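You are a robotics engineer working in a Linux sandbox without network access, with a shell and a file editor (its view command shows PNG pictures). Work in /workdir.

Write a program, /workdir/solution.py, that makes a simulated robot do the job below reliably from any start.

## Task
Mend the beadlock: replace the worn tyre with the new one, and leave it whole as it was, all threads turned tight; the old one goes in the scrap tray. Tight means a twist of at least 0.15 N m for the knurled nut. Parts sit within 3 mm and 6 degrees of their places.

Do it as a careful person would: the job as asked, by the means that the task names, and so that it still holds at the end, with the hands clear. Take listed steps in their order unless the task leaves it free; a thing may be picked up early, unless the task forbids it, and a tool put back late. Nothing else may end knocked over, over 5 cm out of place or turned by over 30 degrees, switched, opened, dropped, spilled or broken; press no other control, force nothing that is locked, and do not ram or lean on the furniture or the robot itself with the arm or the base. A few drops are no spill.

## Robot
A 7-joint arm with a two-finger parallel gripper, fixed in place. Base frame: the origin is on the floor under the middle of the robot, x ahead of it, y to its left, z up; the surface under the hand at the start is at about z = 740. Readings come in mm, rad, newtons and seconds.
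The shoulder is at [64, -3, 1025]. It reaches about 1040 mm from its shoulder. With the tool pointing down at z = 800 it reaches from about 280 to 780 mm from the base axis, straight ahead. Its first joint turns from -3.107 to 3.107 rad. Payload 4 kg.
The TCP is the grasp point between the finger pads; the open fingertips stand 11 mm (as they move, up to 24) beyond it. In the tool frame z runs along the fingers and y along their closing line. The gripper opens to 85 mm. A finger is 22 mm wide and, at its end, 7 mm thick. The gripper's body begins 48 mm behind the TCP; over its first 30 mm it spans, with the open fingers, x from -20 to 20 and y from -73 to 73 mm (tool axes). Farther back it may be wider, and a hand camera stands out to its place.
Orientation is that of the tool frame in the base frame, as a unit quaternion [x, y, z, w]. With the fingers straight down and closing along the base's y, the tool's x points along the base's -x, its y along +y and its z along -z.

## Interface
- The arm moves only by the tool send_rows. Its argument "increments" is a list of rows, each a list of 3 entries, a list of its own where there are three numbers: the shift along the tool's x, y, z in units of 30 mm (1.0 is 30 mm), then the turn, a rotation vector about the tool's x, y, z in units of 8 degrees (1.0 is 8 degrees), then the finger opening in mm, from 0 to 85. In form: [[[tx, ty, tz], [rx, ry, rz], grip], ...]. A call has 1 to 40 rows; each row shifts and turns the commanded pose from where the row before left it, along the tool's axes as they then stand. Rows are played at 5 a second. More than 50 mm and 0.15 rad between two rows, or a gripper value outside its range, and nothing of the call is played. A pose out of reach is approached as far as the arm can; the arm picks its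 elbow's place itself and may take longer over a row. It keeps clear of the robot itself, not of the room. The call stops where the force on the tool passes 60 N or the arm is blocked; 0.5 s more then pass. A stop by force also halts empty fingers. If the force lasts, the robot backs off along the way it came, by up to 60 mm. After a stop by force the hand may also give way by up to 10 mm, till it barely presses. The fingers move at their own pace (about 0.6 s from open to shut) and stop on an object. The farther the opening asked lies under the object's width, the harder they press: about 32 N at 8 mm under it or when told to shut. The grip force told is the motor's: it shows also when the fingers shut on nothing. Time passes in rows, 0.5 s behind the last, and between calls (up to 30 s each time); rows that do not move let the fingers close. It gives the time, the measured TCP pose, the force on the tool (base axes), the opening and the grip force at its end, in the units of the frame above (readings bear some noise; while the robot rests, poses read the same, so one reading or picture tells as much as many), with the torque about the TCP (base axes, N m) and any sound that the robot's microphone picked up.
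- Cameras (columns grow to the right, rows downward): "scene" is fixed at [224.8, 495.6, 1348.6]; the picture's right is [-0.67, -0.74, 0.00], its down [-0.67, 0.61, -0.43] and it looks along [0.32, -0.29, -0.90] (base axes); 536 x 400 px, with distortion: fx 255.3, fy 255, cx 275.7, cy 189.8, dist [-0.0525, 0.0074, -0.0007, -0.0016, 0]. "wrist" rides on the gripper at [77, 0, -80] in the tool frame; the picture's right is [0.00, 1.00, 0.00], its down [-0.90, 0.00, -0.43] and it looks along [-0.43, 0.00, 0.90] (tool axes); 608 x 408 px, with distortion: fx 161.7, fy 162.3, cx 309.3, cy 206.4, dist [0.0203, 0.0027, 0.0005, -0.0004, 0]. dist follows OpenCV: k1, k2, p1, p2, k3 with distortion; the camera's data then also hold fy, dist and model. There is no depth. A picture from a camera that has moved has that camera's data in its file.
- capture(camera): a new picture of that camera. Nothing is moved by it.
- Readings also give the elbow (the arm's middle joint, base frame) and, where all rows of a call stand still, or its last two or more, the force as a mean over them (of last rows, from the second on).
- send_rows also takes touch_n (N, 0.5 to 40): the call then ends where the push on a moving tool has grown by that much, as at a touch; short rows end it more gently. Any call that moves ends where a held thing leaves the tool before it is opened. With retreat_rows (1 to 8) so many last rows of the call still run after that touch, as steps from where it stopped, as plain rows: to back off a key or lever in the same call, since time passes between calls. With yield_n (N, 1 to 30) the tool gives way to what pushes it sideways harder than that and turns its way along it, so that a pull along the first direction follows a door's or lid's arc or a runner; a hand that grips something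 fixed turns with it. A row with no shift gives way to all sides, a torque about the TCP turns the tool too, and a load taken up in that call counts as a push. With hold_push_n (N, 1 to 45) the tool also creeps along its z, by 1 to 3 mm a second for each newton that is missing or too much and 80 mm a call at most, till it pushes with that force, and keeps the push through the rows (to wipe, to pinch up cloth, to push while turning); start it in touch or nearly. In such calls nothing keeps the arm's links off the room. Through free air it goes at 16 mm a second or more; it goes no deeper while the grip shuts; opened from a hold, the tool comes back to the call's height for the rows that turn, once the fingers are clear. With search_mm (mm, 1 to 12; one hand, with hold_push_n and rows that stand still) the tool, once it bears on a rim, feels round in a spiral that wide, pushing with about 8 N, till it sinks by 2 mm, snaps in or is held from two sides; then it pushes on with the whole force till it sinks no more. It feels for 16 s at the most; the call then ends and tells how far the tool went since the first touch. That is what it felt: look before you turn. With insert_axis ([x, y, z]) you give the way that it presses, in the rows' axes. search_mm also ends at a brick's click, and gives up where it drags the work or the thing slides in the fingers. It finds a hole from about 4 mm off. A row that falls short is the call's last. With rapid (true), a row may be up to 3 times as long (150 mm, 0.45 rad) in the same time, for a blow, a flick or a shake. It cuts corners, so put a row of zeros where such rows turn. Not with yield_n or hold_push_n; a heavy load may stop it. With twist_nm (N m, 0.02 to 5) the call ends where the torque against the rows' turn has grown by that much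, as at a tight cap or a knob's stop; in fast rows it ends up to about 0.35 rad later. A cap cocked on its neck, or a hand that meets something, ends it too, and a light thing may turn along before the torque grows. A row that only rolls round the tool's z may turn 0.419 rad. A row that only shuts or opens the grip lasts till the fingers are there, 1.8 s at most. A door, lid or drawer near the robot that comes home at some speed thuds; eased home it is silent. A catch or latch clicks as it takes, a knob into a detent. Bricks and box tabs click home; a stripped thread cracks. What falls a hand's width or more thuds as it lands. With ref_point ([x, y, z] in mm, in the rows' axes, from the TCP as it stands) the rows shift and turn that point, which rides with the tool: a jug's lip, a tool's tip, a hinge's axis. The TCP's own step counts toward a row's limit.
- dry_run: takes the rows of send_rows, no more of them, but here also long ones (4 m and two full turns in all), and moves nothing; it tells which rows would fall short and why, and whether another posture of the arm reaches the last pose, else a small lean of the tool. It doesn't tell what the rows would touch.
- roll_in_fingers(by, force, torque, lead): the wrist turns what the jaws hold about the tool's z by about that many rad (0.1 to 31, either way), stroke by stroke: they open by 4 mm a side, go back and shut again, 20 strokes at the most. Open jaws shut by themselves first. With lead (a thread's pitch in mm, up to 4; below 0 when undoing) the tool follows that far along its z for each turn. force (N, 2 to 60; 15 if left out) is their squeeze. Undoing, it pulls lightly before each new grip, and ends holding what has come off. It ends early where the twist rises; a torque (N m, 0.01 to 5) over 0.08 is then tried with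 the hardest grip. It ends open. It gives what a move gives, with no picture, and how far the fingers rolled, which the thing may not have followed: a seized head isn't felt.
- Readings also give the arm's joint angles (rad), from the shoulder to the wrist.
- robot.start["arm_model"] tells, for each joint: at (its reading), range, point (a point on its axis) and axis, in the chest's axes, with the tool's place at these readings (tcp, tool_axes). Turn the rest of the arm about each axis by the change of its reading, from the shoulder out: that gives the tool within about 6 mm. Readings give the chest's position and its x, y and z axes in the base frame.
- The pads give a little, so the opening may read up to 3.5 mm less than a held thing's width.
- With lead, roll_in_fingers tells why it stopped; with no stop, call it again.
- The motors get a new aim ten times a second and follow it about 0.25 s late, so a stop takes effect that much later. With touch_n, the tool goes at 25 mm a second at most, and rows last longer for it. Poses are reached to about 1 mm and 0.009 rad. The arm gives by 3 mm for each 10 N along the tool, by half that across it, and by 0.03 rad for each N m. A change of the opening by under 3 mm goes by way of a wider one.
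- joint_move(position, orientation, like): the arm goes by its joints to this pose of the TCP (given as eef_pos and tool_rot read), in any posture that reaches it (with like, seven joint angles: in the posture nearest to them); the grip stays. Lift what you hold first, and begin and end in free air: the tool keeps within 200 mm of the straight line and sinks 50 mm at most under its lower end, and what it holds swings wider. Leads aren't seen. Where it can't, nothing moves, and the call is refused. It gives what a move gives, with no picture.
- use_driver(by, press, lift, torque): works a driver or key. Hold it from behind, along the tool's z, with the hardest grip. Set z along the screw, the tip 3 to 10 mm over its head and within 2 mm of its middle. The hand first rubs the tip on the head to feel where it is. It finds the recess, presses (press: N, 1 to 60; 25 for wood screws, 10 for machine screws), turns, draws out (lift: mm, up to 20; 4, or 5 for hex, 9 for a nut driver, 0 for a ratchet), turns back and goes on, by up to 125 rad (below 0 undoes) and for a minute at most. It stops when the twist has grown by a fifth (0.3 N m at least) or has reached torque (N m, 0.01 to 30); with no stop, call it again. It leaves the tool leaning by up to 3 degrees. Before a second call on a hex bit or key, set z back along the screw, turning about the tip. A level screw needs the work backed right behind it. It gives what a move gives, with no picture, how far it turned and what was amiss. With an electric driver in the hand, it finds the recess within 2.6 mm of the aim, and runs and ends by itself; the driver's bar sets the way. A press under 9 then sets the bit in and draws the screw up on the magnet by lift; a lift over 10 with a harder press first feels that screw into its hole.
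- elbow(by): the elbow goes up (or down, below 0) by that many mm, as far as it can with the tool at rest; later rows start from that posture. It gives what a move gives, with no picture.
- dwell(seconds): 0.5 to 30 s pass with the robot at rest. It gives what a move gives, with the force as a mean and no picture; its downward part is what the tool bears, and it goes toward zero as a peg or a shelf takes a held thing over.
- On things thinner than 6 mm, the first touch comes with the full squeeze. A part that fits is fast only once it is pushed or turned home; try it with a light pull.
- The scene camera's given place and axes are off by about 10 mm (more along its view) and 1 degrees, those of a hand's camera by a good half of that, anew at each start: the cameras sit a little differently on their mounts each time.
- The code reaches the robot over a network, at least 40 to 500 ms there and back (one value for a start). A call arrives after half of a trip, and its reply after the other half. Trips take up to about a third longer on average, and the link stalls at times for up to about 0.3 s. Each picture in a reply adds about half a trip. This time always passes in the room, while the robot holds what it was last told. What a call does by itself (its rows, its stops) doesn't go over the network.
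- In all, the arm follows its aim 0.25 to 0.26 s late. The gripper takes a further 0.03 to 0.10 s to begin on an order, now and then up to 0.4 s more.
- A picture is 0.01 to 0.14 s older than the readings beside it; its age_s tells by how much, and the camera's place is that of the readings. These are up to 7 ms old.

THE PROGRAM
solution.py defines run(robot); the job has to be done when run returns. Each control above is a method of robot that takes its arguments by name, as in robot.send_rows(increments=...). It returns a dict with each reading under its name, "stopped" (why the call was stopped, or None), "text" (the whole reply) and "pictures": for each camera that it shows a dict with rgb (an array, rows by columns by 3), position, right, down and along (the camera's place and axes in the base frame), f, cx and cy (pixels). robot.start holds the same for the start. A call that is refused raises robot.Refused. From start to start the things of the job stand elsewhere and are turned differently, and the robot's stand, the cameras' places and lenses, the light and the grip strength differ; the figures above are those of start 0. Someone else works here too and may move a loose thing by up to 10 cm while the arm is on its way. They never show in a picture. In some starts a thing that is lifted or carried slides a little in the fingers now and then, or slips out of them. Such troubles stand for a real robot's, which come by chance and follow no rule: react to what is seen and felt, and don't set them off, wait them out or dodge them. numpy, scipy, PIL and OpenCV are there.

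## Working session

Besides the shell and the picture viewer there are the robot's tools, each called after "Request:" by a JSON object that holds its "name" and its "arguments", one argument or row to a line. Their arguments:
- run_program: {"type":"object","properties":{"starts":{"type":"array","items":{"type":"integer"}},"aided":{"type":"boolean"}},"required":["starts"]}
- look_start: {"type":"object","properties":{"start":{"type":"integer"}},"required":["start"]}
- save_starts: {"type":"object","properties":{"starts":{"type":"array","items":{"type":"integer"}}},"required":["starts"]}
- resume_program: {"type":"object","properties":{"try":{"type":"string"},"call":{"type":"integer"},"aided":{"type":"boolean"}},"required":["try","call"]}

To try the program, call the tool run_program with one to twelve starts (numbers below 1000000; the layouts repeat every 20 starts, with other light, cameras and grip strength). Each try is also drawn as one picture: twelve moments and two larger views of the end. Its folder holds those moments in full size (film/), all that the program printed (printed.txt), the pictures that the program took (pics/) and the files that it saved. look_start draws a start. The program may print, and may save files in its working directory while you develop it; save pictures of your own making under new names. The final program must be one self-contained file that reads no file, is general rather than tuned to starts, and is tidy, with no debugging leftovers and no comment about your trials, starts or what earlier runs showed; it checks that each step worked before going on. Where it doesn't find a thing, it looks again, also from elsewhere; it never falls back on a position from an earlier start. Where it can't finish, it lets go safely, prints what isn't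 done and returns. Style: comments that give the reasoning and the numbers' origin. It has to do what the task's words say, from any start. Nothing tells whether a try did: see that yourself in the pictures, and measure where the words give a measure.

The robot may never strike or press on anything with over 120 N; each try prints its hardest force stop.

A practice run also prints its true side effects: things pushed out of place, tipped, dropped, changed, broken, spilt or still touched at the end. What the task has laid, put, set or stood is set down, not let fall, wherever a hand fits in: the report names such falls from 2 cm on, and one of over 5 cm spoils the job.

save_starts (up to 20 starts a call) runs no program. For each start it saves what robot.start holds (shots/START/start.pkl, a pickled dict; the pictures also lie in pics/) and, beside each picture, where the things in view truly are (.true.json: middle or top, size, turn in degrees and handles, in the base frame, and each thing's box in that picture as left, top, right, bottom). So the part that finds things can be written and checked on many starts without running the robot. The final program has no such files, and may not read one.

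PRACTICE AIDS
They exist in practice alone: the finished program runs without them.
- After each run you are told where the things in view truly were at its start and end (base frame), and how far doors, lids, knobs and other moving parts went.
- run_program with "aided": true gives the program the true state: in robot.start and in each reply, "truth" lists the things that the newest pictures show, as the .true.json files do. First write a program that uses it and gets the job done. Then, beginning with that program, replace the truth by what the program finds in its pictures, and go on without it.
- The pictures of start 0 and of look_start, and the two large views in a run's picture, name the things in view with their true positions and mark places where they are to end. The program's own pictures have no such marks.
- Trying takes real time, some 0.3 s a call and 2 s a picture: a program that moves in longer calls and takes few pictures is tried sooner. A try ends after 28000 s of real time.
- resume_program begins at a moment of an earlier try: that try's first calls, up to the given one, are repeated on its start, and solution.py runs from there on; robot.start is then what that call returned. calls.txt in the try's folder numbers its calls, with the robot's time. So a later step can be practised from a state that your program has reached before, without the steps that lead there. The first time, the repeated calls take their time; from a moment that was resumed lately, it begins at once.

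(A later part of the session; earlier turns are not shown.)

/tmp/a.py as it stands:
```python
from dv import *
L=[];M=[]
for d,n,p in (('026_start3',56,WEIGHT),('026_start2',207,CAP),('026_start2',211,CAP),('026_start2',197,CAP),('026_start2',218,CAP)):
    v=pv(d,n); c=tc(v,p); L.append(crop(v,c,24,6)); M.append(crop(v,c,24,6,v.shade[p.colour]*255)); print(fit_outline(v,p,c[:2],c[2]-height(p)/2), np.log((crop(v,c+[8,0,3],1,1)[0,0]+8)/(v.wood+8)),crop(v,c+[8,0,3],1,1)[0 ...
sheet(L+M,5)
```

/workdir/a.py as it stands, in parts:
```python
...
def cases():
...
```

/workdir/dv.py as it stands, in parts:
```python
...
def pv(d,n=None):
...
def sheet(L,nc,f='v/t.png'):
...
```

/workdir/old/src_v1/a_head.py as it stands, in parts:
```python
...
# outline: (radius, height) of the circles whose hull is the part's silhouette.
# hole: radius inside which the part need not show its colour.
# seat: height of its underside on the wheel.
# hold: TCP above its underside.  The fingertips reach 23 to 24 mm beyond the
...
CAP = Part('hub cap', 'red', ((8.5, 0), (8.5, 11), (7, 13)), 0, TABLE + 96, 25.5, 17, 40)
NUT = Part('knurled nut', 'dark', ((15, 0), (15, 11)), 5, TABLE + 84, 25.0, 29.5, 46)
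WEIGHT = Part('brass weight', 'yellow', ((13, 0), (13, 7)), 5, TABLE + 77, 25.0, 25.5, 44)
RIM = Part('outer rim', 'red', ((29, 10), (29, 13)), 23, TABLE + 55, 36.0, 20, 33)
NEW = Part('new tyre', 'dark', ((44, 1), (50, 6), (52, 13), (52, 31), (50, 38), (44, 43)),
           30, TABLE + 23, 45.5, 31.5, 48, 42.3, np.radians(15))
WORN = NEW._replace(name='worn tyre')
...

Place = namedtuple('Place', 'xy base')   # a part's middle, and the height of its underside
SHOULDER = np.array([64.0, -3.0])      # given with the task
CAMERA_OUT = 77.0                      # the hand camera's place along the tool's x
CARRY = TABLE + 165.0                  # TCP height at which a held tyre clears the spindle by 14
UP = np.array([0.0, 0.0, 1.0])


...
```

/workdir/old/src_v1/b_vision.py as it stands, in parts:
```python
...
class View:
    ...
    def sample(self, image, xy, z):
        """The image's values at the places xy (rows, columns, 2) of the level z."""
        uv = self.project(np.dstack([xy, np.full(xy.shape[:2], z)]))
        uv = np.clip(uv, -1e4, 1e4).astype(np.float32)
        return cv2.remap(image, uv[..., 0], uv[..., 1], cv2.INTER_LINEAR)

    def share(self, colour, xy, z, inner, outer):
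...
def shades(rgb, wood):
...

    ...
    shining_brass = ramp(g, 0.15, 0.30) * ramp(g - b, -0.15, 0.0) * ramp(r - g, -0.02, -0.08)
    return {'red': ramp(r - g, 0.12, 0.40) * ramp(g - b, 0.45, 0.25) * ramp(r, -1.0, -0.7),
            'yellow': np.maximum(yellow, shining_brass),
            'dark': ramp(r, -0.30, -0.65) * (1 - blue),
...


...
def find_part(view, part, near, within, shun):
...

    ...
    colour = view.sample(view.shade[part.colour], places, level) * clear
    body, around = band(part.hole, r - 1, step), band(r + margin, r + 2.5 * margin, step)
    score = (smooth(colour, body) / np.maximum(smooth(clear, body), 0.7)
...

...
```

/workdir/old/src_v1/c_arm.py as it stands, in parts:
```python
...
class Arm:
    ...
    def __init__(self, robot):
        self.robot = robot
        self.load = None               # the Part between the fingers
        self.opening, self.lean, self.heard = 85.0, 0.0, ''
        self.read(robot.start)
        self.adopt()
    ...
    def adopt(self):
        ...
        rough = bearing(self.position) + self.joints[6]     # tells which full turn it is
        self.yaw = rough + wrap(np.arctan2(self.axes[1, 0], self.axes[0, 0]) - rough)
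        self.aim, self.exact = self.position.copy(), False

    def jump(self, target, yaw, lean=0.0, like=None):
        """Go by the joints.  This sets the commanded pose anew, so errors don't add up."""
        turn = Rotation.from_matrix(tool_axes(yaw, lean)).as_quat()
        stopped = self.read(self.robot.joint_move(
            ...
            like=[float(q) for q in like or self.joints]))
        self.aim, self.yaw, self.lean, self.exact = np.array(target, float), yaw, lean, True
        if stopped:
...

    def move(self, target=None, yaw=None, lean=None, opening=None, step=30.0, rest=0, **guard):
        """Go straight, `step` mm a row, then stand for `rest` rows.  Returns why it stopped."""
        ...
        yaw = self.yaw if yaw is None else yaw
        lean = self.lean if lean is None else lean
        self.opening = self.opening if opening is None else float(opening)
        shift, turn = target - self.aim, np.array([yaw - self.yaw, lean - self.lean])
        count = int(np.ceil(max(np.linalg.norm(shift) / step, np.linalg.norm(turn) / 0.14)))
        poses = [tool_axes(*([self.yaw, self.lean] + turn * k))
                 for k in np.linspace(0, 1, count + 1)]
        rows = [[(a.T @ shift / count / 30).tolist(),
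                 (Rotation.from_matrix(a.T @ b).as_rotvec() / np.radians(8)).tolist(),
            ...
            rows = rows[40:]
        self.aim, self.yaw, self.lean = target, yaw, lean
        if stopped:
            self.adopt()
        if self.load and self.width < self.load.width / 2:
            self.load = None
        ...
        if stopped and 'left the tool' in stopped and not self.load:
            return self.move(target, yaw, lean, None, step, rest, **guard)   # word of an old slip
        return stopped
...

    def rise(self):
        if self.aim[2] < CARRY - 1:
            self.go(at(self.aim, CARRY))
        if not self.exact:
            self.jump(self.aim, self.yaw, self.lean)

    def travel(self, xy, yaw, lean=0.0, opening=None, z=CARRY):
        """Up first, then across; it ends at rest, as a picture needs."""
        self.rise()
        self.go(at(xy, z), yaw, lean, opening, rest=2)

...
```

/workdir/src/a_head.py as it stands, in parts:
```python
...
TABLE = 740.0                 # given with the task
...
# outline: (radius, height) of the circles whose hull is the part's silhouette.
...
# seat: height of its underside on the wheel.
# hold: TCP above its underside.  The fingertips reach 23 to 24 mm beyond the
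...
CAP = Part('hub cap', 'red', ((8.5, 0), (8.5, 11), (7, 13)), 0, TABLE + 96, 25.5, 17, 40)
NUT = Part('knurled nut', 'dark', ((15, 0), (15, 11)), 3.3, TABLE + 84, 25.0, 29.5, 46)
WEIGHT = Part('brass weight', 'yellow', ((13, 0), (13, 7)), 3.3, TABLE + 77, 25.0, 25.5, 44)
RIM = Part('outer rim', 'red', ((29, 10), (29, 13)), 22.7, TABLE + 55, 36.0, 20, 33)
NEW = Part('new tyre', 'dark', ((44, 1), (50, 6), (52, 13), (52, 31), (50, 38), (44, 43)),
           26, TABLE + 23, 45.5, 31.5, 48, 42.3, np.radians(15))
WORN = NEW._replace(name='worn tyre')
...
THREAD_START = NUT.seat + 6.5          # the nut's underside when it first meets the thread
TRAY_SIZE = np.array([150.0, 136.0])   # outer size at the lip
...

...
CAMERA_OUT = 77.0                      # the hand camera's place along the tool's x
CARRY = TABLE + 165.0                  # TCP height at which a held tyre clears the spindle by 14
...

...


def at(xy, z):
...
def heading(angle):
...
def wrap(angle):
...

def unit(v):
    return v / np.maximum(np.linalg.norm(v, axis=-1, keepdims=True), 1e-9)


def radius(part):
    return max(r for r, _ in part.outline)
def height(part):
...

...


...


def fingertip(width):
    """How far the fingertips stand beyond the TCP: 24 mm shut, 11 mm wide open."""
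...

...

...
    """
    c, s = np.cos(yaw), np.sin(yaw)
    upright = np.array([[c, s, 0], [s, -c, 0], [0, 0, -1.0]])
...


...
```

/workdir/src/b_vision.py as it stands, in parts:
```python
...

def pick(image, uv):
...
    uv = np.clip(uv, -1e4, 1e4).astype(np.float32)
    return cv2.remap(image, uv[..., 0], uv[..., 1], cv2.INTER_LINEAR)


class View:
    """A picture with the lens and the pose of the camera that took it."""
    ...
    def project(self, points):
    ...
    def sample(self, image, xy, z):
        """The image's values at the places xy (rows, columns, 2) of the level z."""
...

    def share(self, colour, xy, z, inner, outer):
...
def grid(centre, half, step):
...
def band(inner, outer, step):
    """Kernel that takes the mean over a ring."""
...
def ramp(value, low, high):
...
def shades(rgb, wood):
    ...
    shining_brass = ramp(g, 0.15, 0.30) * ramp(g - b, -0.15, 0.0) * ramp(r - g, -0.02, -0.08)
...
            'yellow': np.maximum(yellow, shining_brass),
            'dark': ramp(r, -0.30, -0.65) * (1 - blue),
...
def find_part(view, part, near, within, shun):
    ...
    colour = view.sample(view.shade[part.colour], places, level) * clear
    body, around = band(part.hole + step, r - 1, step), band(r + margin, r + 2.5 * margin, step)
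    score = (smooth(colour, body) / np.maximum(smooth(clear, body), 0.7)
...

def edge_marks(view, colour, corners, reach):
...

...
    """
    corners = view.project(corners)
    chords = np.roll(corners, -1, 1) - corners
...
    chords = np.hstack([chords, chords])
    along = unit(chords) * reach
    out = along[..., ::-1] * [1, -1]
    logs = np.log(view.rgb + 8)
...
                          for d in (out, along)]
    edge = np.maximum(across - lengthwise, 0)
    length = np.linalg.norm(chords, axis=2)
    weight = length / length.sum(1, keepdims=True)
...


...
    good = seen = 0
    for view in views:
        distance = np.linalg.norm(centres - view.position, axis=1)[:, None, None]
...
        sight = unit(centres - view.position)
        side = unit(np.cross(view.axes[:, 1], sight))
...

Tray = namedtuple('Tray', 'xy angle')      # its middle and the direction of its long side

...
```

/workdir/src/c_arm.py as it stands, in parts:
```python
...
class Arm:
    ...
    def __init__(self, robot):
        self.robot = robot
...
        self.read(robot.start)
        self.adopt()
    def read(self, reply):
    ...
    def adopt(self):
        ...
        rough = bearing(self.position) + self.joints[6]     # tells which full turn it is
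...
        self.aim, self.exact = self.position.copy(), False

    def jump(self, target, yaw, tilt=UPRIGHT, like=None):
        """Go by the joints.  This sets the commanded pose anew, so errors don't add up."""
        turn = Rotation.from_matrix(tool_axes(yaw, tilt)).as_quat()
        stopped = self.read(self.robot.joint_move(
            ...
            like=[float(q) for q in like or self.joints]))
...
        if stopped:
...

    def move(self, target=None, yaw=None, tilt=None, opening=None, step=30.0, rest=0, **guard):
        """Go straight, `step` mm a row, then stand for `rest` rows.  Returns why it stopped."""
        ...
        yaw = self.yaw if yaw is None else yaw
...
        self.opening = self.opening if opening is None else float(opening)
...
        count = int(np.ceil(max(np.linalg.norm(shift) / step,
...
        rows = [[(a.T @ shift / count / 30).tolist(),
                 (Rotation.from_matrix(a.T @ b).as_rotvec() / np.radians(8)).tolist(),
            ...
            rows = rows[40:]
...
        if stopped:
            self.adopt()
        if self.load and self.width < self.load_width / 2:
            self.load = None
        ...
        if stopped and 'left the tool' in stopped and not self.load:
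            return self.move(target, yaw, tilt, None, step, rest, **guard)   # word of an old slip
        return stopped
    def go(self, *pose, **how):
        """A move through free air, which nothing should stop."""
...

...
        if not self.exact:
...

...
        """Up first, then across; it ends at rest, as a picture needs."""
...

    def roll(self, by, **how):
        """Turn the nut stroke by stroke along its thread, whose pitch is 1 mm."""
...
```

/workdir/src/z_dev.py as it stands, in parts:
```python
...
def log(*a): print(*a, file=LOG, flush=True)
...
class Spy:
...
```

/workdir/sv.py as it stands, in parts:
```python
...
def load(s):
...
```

```bash
cd /workdir && cp -r src old/src_v1 && python3 - <<'E'
def sub(f, pairs):
    s = open(f).read()
    for a, b in pairs:
        assert s.count(a) == 1, (f, s.count(a), a)
        s = s.replace(a, b)
    open(f, 'w').write(s)

sub('src/a_head.py', [
("# hole: radius inside which the part need not show its colour.\n", "# hole: radius of the opening in its upper face, or in the rim's ring.\n"),
("(15, 11)), 5, TABLE", "(15, 11)), 3.3, TABLE"), ("(13, 7)), 5, TABLE", "(13, 7)), 3.3, TABLE"),
("(29, 13)), 23, TABLE", "(29, 13)), 22.7, TABLE"), ("           30, TABLE + 23", "           26, TABLE + 23"),
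("WORN = NEW._replace(name='worn tyre')\n", "WORN = NEW._replace(name='worn tyre')\nSMALL = (CAP, NUT, WEIGHT)             # the jaws span these\n"),
("""Place = namedtuple('Place', 'xy base')   # a part's middle, and the height of its underside
SHOULDER = np.array([64.0, -3.0])      # given with the task
""", """SHOULDER, SHOULDER_Z = np.array([64.0, -3.0]), 1025.0      # given with the task
"""),
("UP = np.array([0.0, 0.0, 1.0])\n", """UP, UPRIGHT = np.array([0.0, 0.0, 1.0]), (0.0, 0.0)

# A part's middle, and the height of its underside.  One that has fallen may be
# tilted about its middle from there, so that its top points along `axis`.
Place = namedtuple('Place', 'xy base axis', defaults=(UP,))
"""),
("def radius(part):", """def unit(v):
    return v / np.maximum(np.linalg.norm(v, axis=-1, keepdims=True), 1e-9)


def radius(part):"""),
("def fingertip(width):", '''def centre_of(part, place):
    return at(place.xy, place.base + height(part) / 2)


def half_height(part, axis):
    """How far the part reaches above and below its middle when it is tilted."""
    return (radius(part) * np.hypot(axis[..., 0], axis[..., 1])
            + height(part) / 2 * np.abs(axis[..., 2]))


def fingertip(width):'''),
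])
s = open('src/a_head.py').read()
s = s[:s.index('def tool_axes')] + '''def tool_axes(yaw, tilt=UPRIGHT):
    """Fingers down with the camera's side towards `yaw`, then tilted about the tool's x and y.

    The first tilt leans the hand towards its +y; the second raises the camera's side.
    """
    c, s = np.cos(yaw), np.sin(yaw)
    upright = np.array([[c, s, 0], [s, -c, 0], [0, 0, -1.0]])
    return upright @ Rotation.from_rotvec([*tilt, 0]).as_matrix()


def grip_pose(part, place, yaw):
    """The TCP's place and the hand's tilt when it holds the part at that place."""
    tipped = unit(np.cross(UP, place.axis)) * np.arccos(place.axis[2])
    offset = at(part.aside * heading(yaw - np.pi / 2), part.hold - height(part) / 2)
    return (centre_of(part, place) + Rotation.from_rotvec(tipped).apply(offset),
            (tipped @ tool_axes(yaw))[:2] + [part.lean, 0])


'''
open('src/a_head.py', 'w').write(s)

sub('src/b_vision.py', [
("class View:", '''def pick(image, uv):
    """The image's values between its pixels, and 0 outside it; uv is (rows, columns, 2)."""
    uv = np.clip(uv, -1e4, 1e4).astype(np.float32)
    return cv2.remap(image, uv[..., 0], uv[..., 1], cv2.INTER_LINEAR)


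class View:'''),
("""        uv = self.project(np.dstack([xy, np.full(xy.shape[:2], z)]))
        uv = np.clip(uv, -1e4, 1e4).astype(np.float32)
        return cv2.remap(image, uv[..., 0], uv[..., 1], cv2.INTER_LINEAR)
""", """        return pick(image, self.project(np.dstack([xy, np.full(xy.shape[:2], z)])))
"""),
("""    return {'red': ramp(r - g, 0.12, 0.40) * ramp(g - b, 0.45, 0.25) * ramp(r, -1.0, -0.7),
""", """    lit_red = ramp(r - g, 0.12, 0.40) * ramp(g - b, 0.45, 0.25) * ramp(r, -1.0, -0.7)
    return {'red': np.maximum(lit_red, ramp(r - g, 0.7, 1.0)),     # in shade it is purer
"""),
("band(part.hole, r - 1, step)", "band(part.hole + step, r - 1, step)"),
("Tray = namedtuple(", '''def edge_marks(view, colour, corners, reach):
    """Marks along closed polygons, one per row of `corners`, `reach` pixels to either side.

    Returns each mark's weight, how much of an edge runs along it, and how much of
    the colour shows inside and outside it.  Contrast counts only as far as it is
    greater across the mark than along it, so that a tread's pattern counts little.
    """
    corners = view.project(corners)
    chords = np.roll(corners, -1, 1) - corners
    marks = np.hstack([corners + chords / 4, corners + 3 * chords / 4])
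    chords = np.hstack([chords, chords])
    along = unit(chords) * reach
    out = along[..., ::-1] * [1, -1]
    logs = np.log(view.rgb + 8)
    across, lengthwise = [np.abs(pick(logs, marks + d) - pick(logs, marks - d)).max(2)
                          for d in (out, along)]
    edge = np.maximum(across - lengthwise, 0)
    length = np.linalg.norm(chords, axis=2)
    weight = length / length.sum(1, keepdims=True)
    weight *= pick(view.clear, marks - out) * pick(view.clear, marks + out)
    return (weight, edge / (edge + 0.2),
            pick(view.shade[colour], marks - out), pick(view.shade[colour], marks + out))


def pose_scores(views, part, centres, axes, slack):
    """How well the part's silhouette and its hole fit the views, for many poses at once."""
    r, z = (np.array(part.outline, float) - [0, height(part) / 2]).T
    circle = heading(np.arange(24) * np.pi / 12)
    good = seen = 0
    for view in views:
        distance = np.linalg.norm(centres - view.position, axis=1)[:, None, None]
        reach = np.maximum(slack * view.lens[0, 0] / distance, 1)
        sight = unit(centres - view.position)
        side = unit(np.cross(view.axes[:, 1], sight))
        # The silhouette is where planes through the camera touch the part.
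        normals = circle @ np.stack([side, np.cross(sight, side)], 1)
        normals = unit(normals - sight[:, None] * radius(part) / distance)
        axial = normals @ axes[:, :, None]
        radial = normals - axial * axes[:, None]
        k = (axial * z + np.linalg.norm(radial, axis=2, keepdims=True) * r).argmax(2)[..., None]
        outline = centres[:, None] + z[k] * axes[:, None] + r[k] * unit(radial)
        weight, edge, inside, outside = edge_marks(view, part.colour, outline, reach)
        # Mostly by edges, since the nut may lie on a tyre as dark as itself.
        good += (weight * inside * (0.7 * edge + 0.3 * (1 - outside))).sum(1)
        seen += weight.sum(1)
        if part.hole:                  # it tells the tilt, which a disc's silhouette hardly does
            face = -axes * np.sign(np.sum(axes * sight, 1, keepdims=True))
            side = unit(np.cross(face, sight))
            hole = part.hole * circle @ np.stack([side, np.cross(side, face)], 1)
            hole += (centres + height(part) / 2 * face)[:, None]
            weight, edge, _, outside = edge_marks(view, part.colour, hole, reach)
            good += (weight * edge * outside).sum(1) / 2
            seen += weight.sum(1) / 2
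    return good / np.maximum(seen, 0.6 * len(views))


def find_fallen(views, part, cells, ground):
    """The best fitting Place of a part that may lie anyhow, with its score.

    `ground` is the top of what stands on each of the cells, and 0 where the part
    cannot be.  Poses are drawn at random, a third each flat, on edge and between,
    resting on the table, on that top, or between.  Those with the part's colour
    are then bettered by ever smaller random steps.
    """
    rng, n, size = np.random.default_rng(0), 200000, radius(part)
    step = cells[1, 1] - cells[0, 0]
    k = rng.integers(np.sum(ground > 0), size=n)
    tilt, lift = rng.uniform(-1, 2, (2, n)).clip(0, 1) * [[np.pi / 2], [1]]
    axes = np.c_[np.sin(tilt)[:, None] * heading(rng.uniform(0, 2 * np.pi, n)), np.cos(tilt)]
    centres = np.c_[cells[ground > 0][k] + step * rng.uniform(-0.5, 0.5, (n, 2)),
                    TABLE + lift * (ground[ground > 0][k] - TABLE) + half_height(part, axes)]
    side = unit(np.cross(axes, [0.6, 0.8, 0.01]))
    spokes = np.stack([side, np.cross(axes, side), -side, np.cross(side, axes)], 1)
    wall = (centres[:, None] + (part.hole + size) / 2 * spokes).reshape(1000, -1, 3)
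    colour = sum(pick((view.shade[part.colour] - 0.5) * view.clear, view.project(wall))
                 for view in views).reshape(n, 4).sum(1)
    best = np.argsort(-colour)[:20000]
    centres, axes = centres[best], axes[best]
    score = pose_scores(views, part, centres, axes, 0.2 * size)
    for count, spread in ((150, 0.2), (80, 0.15), (40, 0.1), (20, 0.07), (10, 0.04), (5, 0.02)):
        best, tries = np.argsort(-score)[:count], 6000 // count
        noise = rng.normal(size=(2, count, tries, 3)) * rng.uniform(0, spread, (count, tries, 1))
        centres = (centres[best, None] + size * noise[0]).reshape(-1, 3)
        axes = unit(axes[best, None] + 3 * noise[1]).reshape(-1, 3)
        under = ndimage.map_coordinates(ground, ((centres[:, :2] - cells[0, 0]) / step).T[::-1],
                                        order=0)
        possible = (under > 0) & (centres[:, 2] + 0.3 * size > under)      # not inside a thing
        score = pose_scores(views, part, centres, axes, spread * size) * possible
        best = score.reshape(count, tries).argmax(1) + tries * np.arange(count)
        centres, axes, score = centres[best], axes[best], score[best]
    k = score.argmax()
    axis = axes[k] * np.sign(axes[k, 2])
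    if part == CAP and hollow(views, centres[k], axis) > hollow(views, centres[k], -axis):
        axis = -axis
    return Place(centres[k, :2], centres[k, 2] - height(part) / 2, axis), float(score[k])


def hollow(views, centre, end):
    """How much darker this end of the cap is in its middle than around it.

    The closed end gives under 0.15 and the open end over 0.4.  An end that no
    view shows counts as in between.
    """
    face = centre + height(CAP) / 2 * end
    view = max(views, key=lambda view: unit(view.position - face) @ end)
    if unit(view.position - face) @ end < 0.15:
        return 0.27
    side = unit(np.cross(end, [0.6, 0.8, 0.01]))
    circle = heading(np.arange(21) * 0.3) @ np.stack([side, np.cross(end, side)])
    rings = pick(view.rgb[..., 0], view.project(face + np.multiply.outer([0.5, 2, 5.5], circle)))
    return 1 - rings[:2].min() / max(np.percentile(rings[2], 30), 1)


Tray = namedtuple('''),
])

sub('src/c_arm.py', [
("""        self.load = None               # the Part between the fingers
        self.opening, self.lean, self.heard = 85.0, 0.0, ''
""", """        self.load, self.load_width = None, 0.0      # the Part between the fingers
        self.opening, self.tilt, self.heard = 85.0, UPRIGHT, ''
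"""),
("""        self.yaw = rough + wrap(np.arctan2(self.axes[1, 0], self.axes[0, 0]) - rough)
""", """        (xx, xy), (yx, yy) = self.axes[:2, :2]
        self.yaw = rough + wrap(np.arctan2(yx + xy, xx - yy) - rough)       # whatever the tilt
"""),
("def jump(self, target, yaw, lean=0.0, like=None)", "def jump(self, target, yaw, tilt=UPRIGHT, like=None)"),
("from_matrix(tool_axes(yaw, lean))", "from_matrix(tool_axes(yaw, tilt))"),
("self.aim, self.yaw, self.lean, self.exact = np.array(target, float), yaw, lean, True", "self.aim, self.yaw, self.tilt, self.exact = np.array(target, float), yaw, tilt, True"),
("def move(self, target=None, yaw=None, lean=None,", "def move(self, target=None, yaw=None, tilt=None,"),
("        lean = self.lean if lean is None else lean\n", "        tilt = self.tilt if tilt is None else tilt\n"),
("""        shift, turn = target - self.aim, np.array([yaw - self.yaw, lean - self.lean])
        count = int(np.ceil(max(np.linalg.norm(shift) / step, np.linalg.norm(turn) / 0.14)))
        poses = [tool_axes(*([self.yaw, self.lean] + turn * k))
                 for k in np.linspace(0, 1, count + 1)]
""", """        shift, first, last = target - self.aim, np.r_[self.yaw, self.tilt], np.r_[yaw, tilt]
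        count = int(np.ceil(max(np.linalg.norm(shift) / step,
                                np.linalg.norm(last - first) / 0.14)))
        poses = [tool_axes(turn[0], turn[1:]) for turn in np.linspace(first, last, count + 1)]
"""),
("self.aim, self.yaw, self.lean = target, yaw, lean", "self.aim, self.yaw, self.tilt = target, yaw, tilt"),
("self.width < self.load.width / 2", "self.width < self.load_width / 2"),
("self.move(target, yaw, lean, None,", "self.move(target, yaw, tilt, None,"),
("""    def rise(self):
        if self.aim[2] < CARRY - 1:
            self.go(at(self.aim, CARRY))
""", """    def rise(self, z=CARRY):
        if self.aim[2] < z - 1:
            self.go(at(self.aim, z))
"""),
("self.jump(self.aim, self.yaw, self.lean)", "self.jump(self.aim, self.yaw, self.tilt)"),
("def travel(self, xy, yaw, lean=0.0, opening=None, z=CARRY):", "def travel(self, xy, yaw, tilt=UPRIGHT, opening=None, z=CARRY):"),
("""        self.rise()
        self.go(at(xy, z), yaw, lean, opening, rest=2)""", """        self.rise(z)
        self.go(at(xy, z), yaw, tilt, opening, rest=2)"""),
])
E
cat > b.py <<'E'
from dv import *
import a
for name,fs in [c for c in a.cases() if 'cap' in c[0]]+[(CAP.name,['runs/028_start2/p%03d.pkl'%n for n in x]) for x in ((3,6,9),(3,6,12),(3,9,12))]+[(CAP.name,['runs/029_start6/p%03d.pkl'%n for n in (49,53,57)])]:
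    V=[pv(f) for f in fs]; t=V[0].T['hub cap']; T=np.array(t['centre'],float)
    cells=grid(T[:2],40,4.0); g=np.where(np.linalg.norm(cells-T[:2],axis=2)<20,740.0,0)
    p,s=find_fallen(V,CAP,cells,g); c=centre_of(CAP,p)
    print(fs[0],t['tilt'],c-T,p.axis,'%.2f'%s,'%.2f %.2f'%(hollow(V,c,p.axis),hollow(V,c,-p.axis)))
E
sed -i "s/^exec(open('pose.py').read())//" a.py; python3 b.py
```

```text
runs/029_start0/p033.pkl 0 [ 0.13 -0.16  1.92] [-0.    0.03  1.  ] 0.68 -0.03 0.27
runs/029_start1/p045.pkl 0 [-0.14  0.36  2.69] [0.01 0.01 1.  ] 0.67 -0.02 0.27
runs/029_start10/p029.pkl 85 [-0.25 -0.34  1.47] [ 1.   -0.01  0.1 ] 0.73 0.01 0.14
runs/029_start3/p029.pkl 0 [-0.1  -0.69  1.97] [-0.05  0.    1.  ] 0.65 -0.14 0.27
runs/029_start8/p033.pkl 0 [-0.41  0.07  1.68] [ 0.02 -0.02  1.  ] 0.62 -0.03 0.27
runs/029_start9/p033.pkl 0 [ 0.28 -0.    1.91] [0.01 0.04 1.  ] 0.67 -0.05 0.27
runs/028_start2/p003.pkl 85 [-0.47  0.34  1.28] [ 0.54 -0.84  0.02] 0.64 -0.01 0.34
runs/028_start2/p003.pkl 85 [-0.57  0.4   1.25] [ 0.54 -0.84  0.02] 0.69 -0.02 0.27
runs/028_start2/p003.pkl 85 [-0.44  0.68  1.66] [ 0.52 -0.85  0.06] 0.62 0.27 0.33Traceback (most recent call last):
  File "/workdir/b.py", line 4, in <module>
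    V=[pv(f) for f in fs]; t=V[0].T['hub cap']; T=np.array(t['centre'],float)
       ~~^^^
  File "/workdir/dv.py", line 7, in pv
    p=pickle.load(open(f,'rb'))
                  ~~~~^^^^^^^^
FileNotFoundError: [Errno 2] No such file or directory: 'runs/029_start6/p057.pkl'
```

```bash
cd /workdir && cat > b.py <<'E'
from dv import *
import a
L=[]
for d,n in (('029_start10',26),('029_start6',46),('028_start2',0)):
    fs=[f for f in sorted(glob.glob('runs/%s/p*.pkl'%d)) if int(f[-7:-4])>n][:3]
    V=[pv(f) for f in fs]; t=V[0].T['hub cap']; T=np.array(t['centre'],float)
    cells=grid(T[:2],40,4.0); g=np.where(np.linalg.norm(cells-T[:2],axis=2)<20,740.0,0)
    p,s=find_fallen(V,CAP,cells,g); c=centre_of(CAP,p)
    for end in (p.axis,-p.axis):
        face=c+6.5*end; v=max(V,key=lambda v:unit(v.position-face)@end)
        side=unit(np.cross(end,UP)); g=grid((0,0),10,0.1); P=face+g[...,:1]*side+g[...,1:]*np.cross(end,side)
        im=pick(v.rgb,v.project(P))*1.8; cv2.circle(im,(100,100),55,(0,255,0),1); cv2.circle(im,(100,100),20,(0,255,0),1); L.append(im)
        print(d,'%.2f'%(unit(v.position-face)@end),'%.2f'%hollow(V,c,end))
sheet(L,6)
E
python3 b.py
```

```text
029_start10 0.35 0.01
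029_start10 0.35 0.14
029_start6 0.36 0.13
029_start6 0.21 0.20
028_start2 0.54 -0.01
028_start2 0.49 0.34
```

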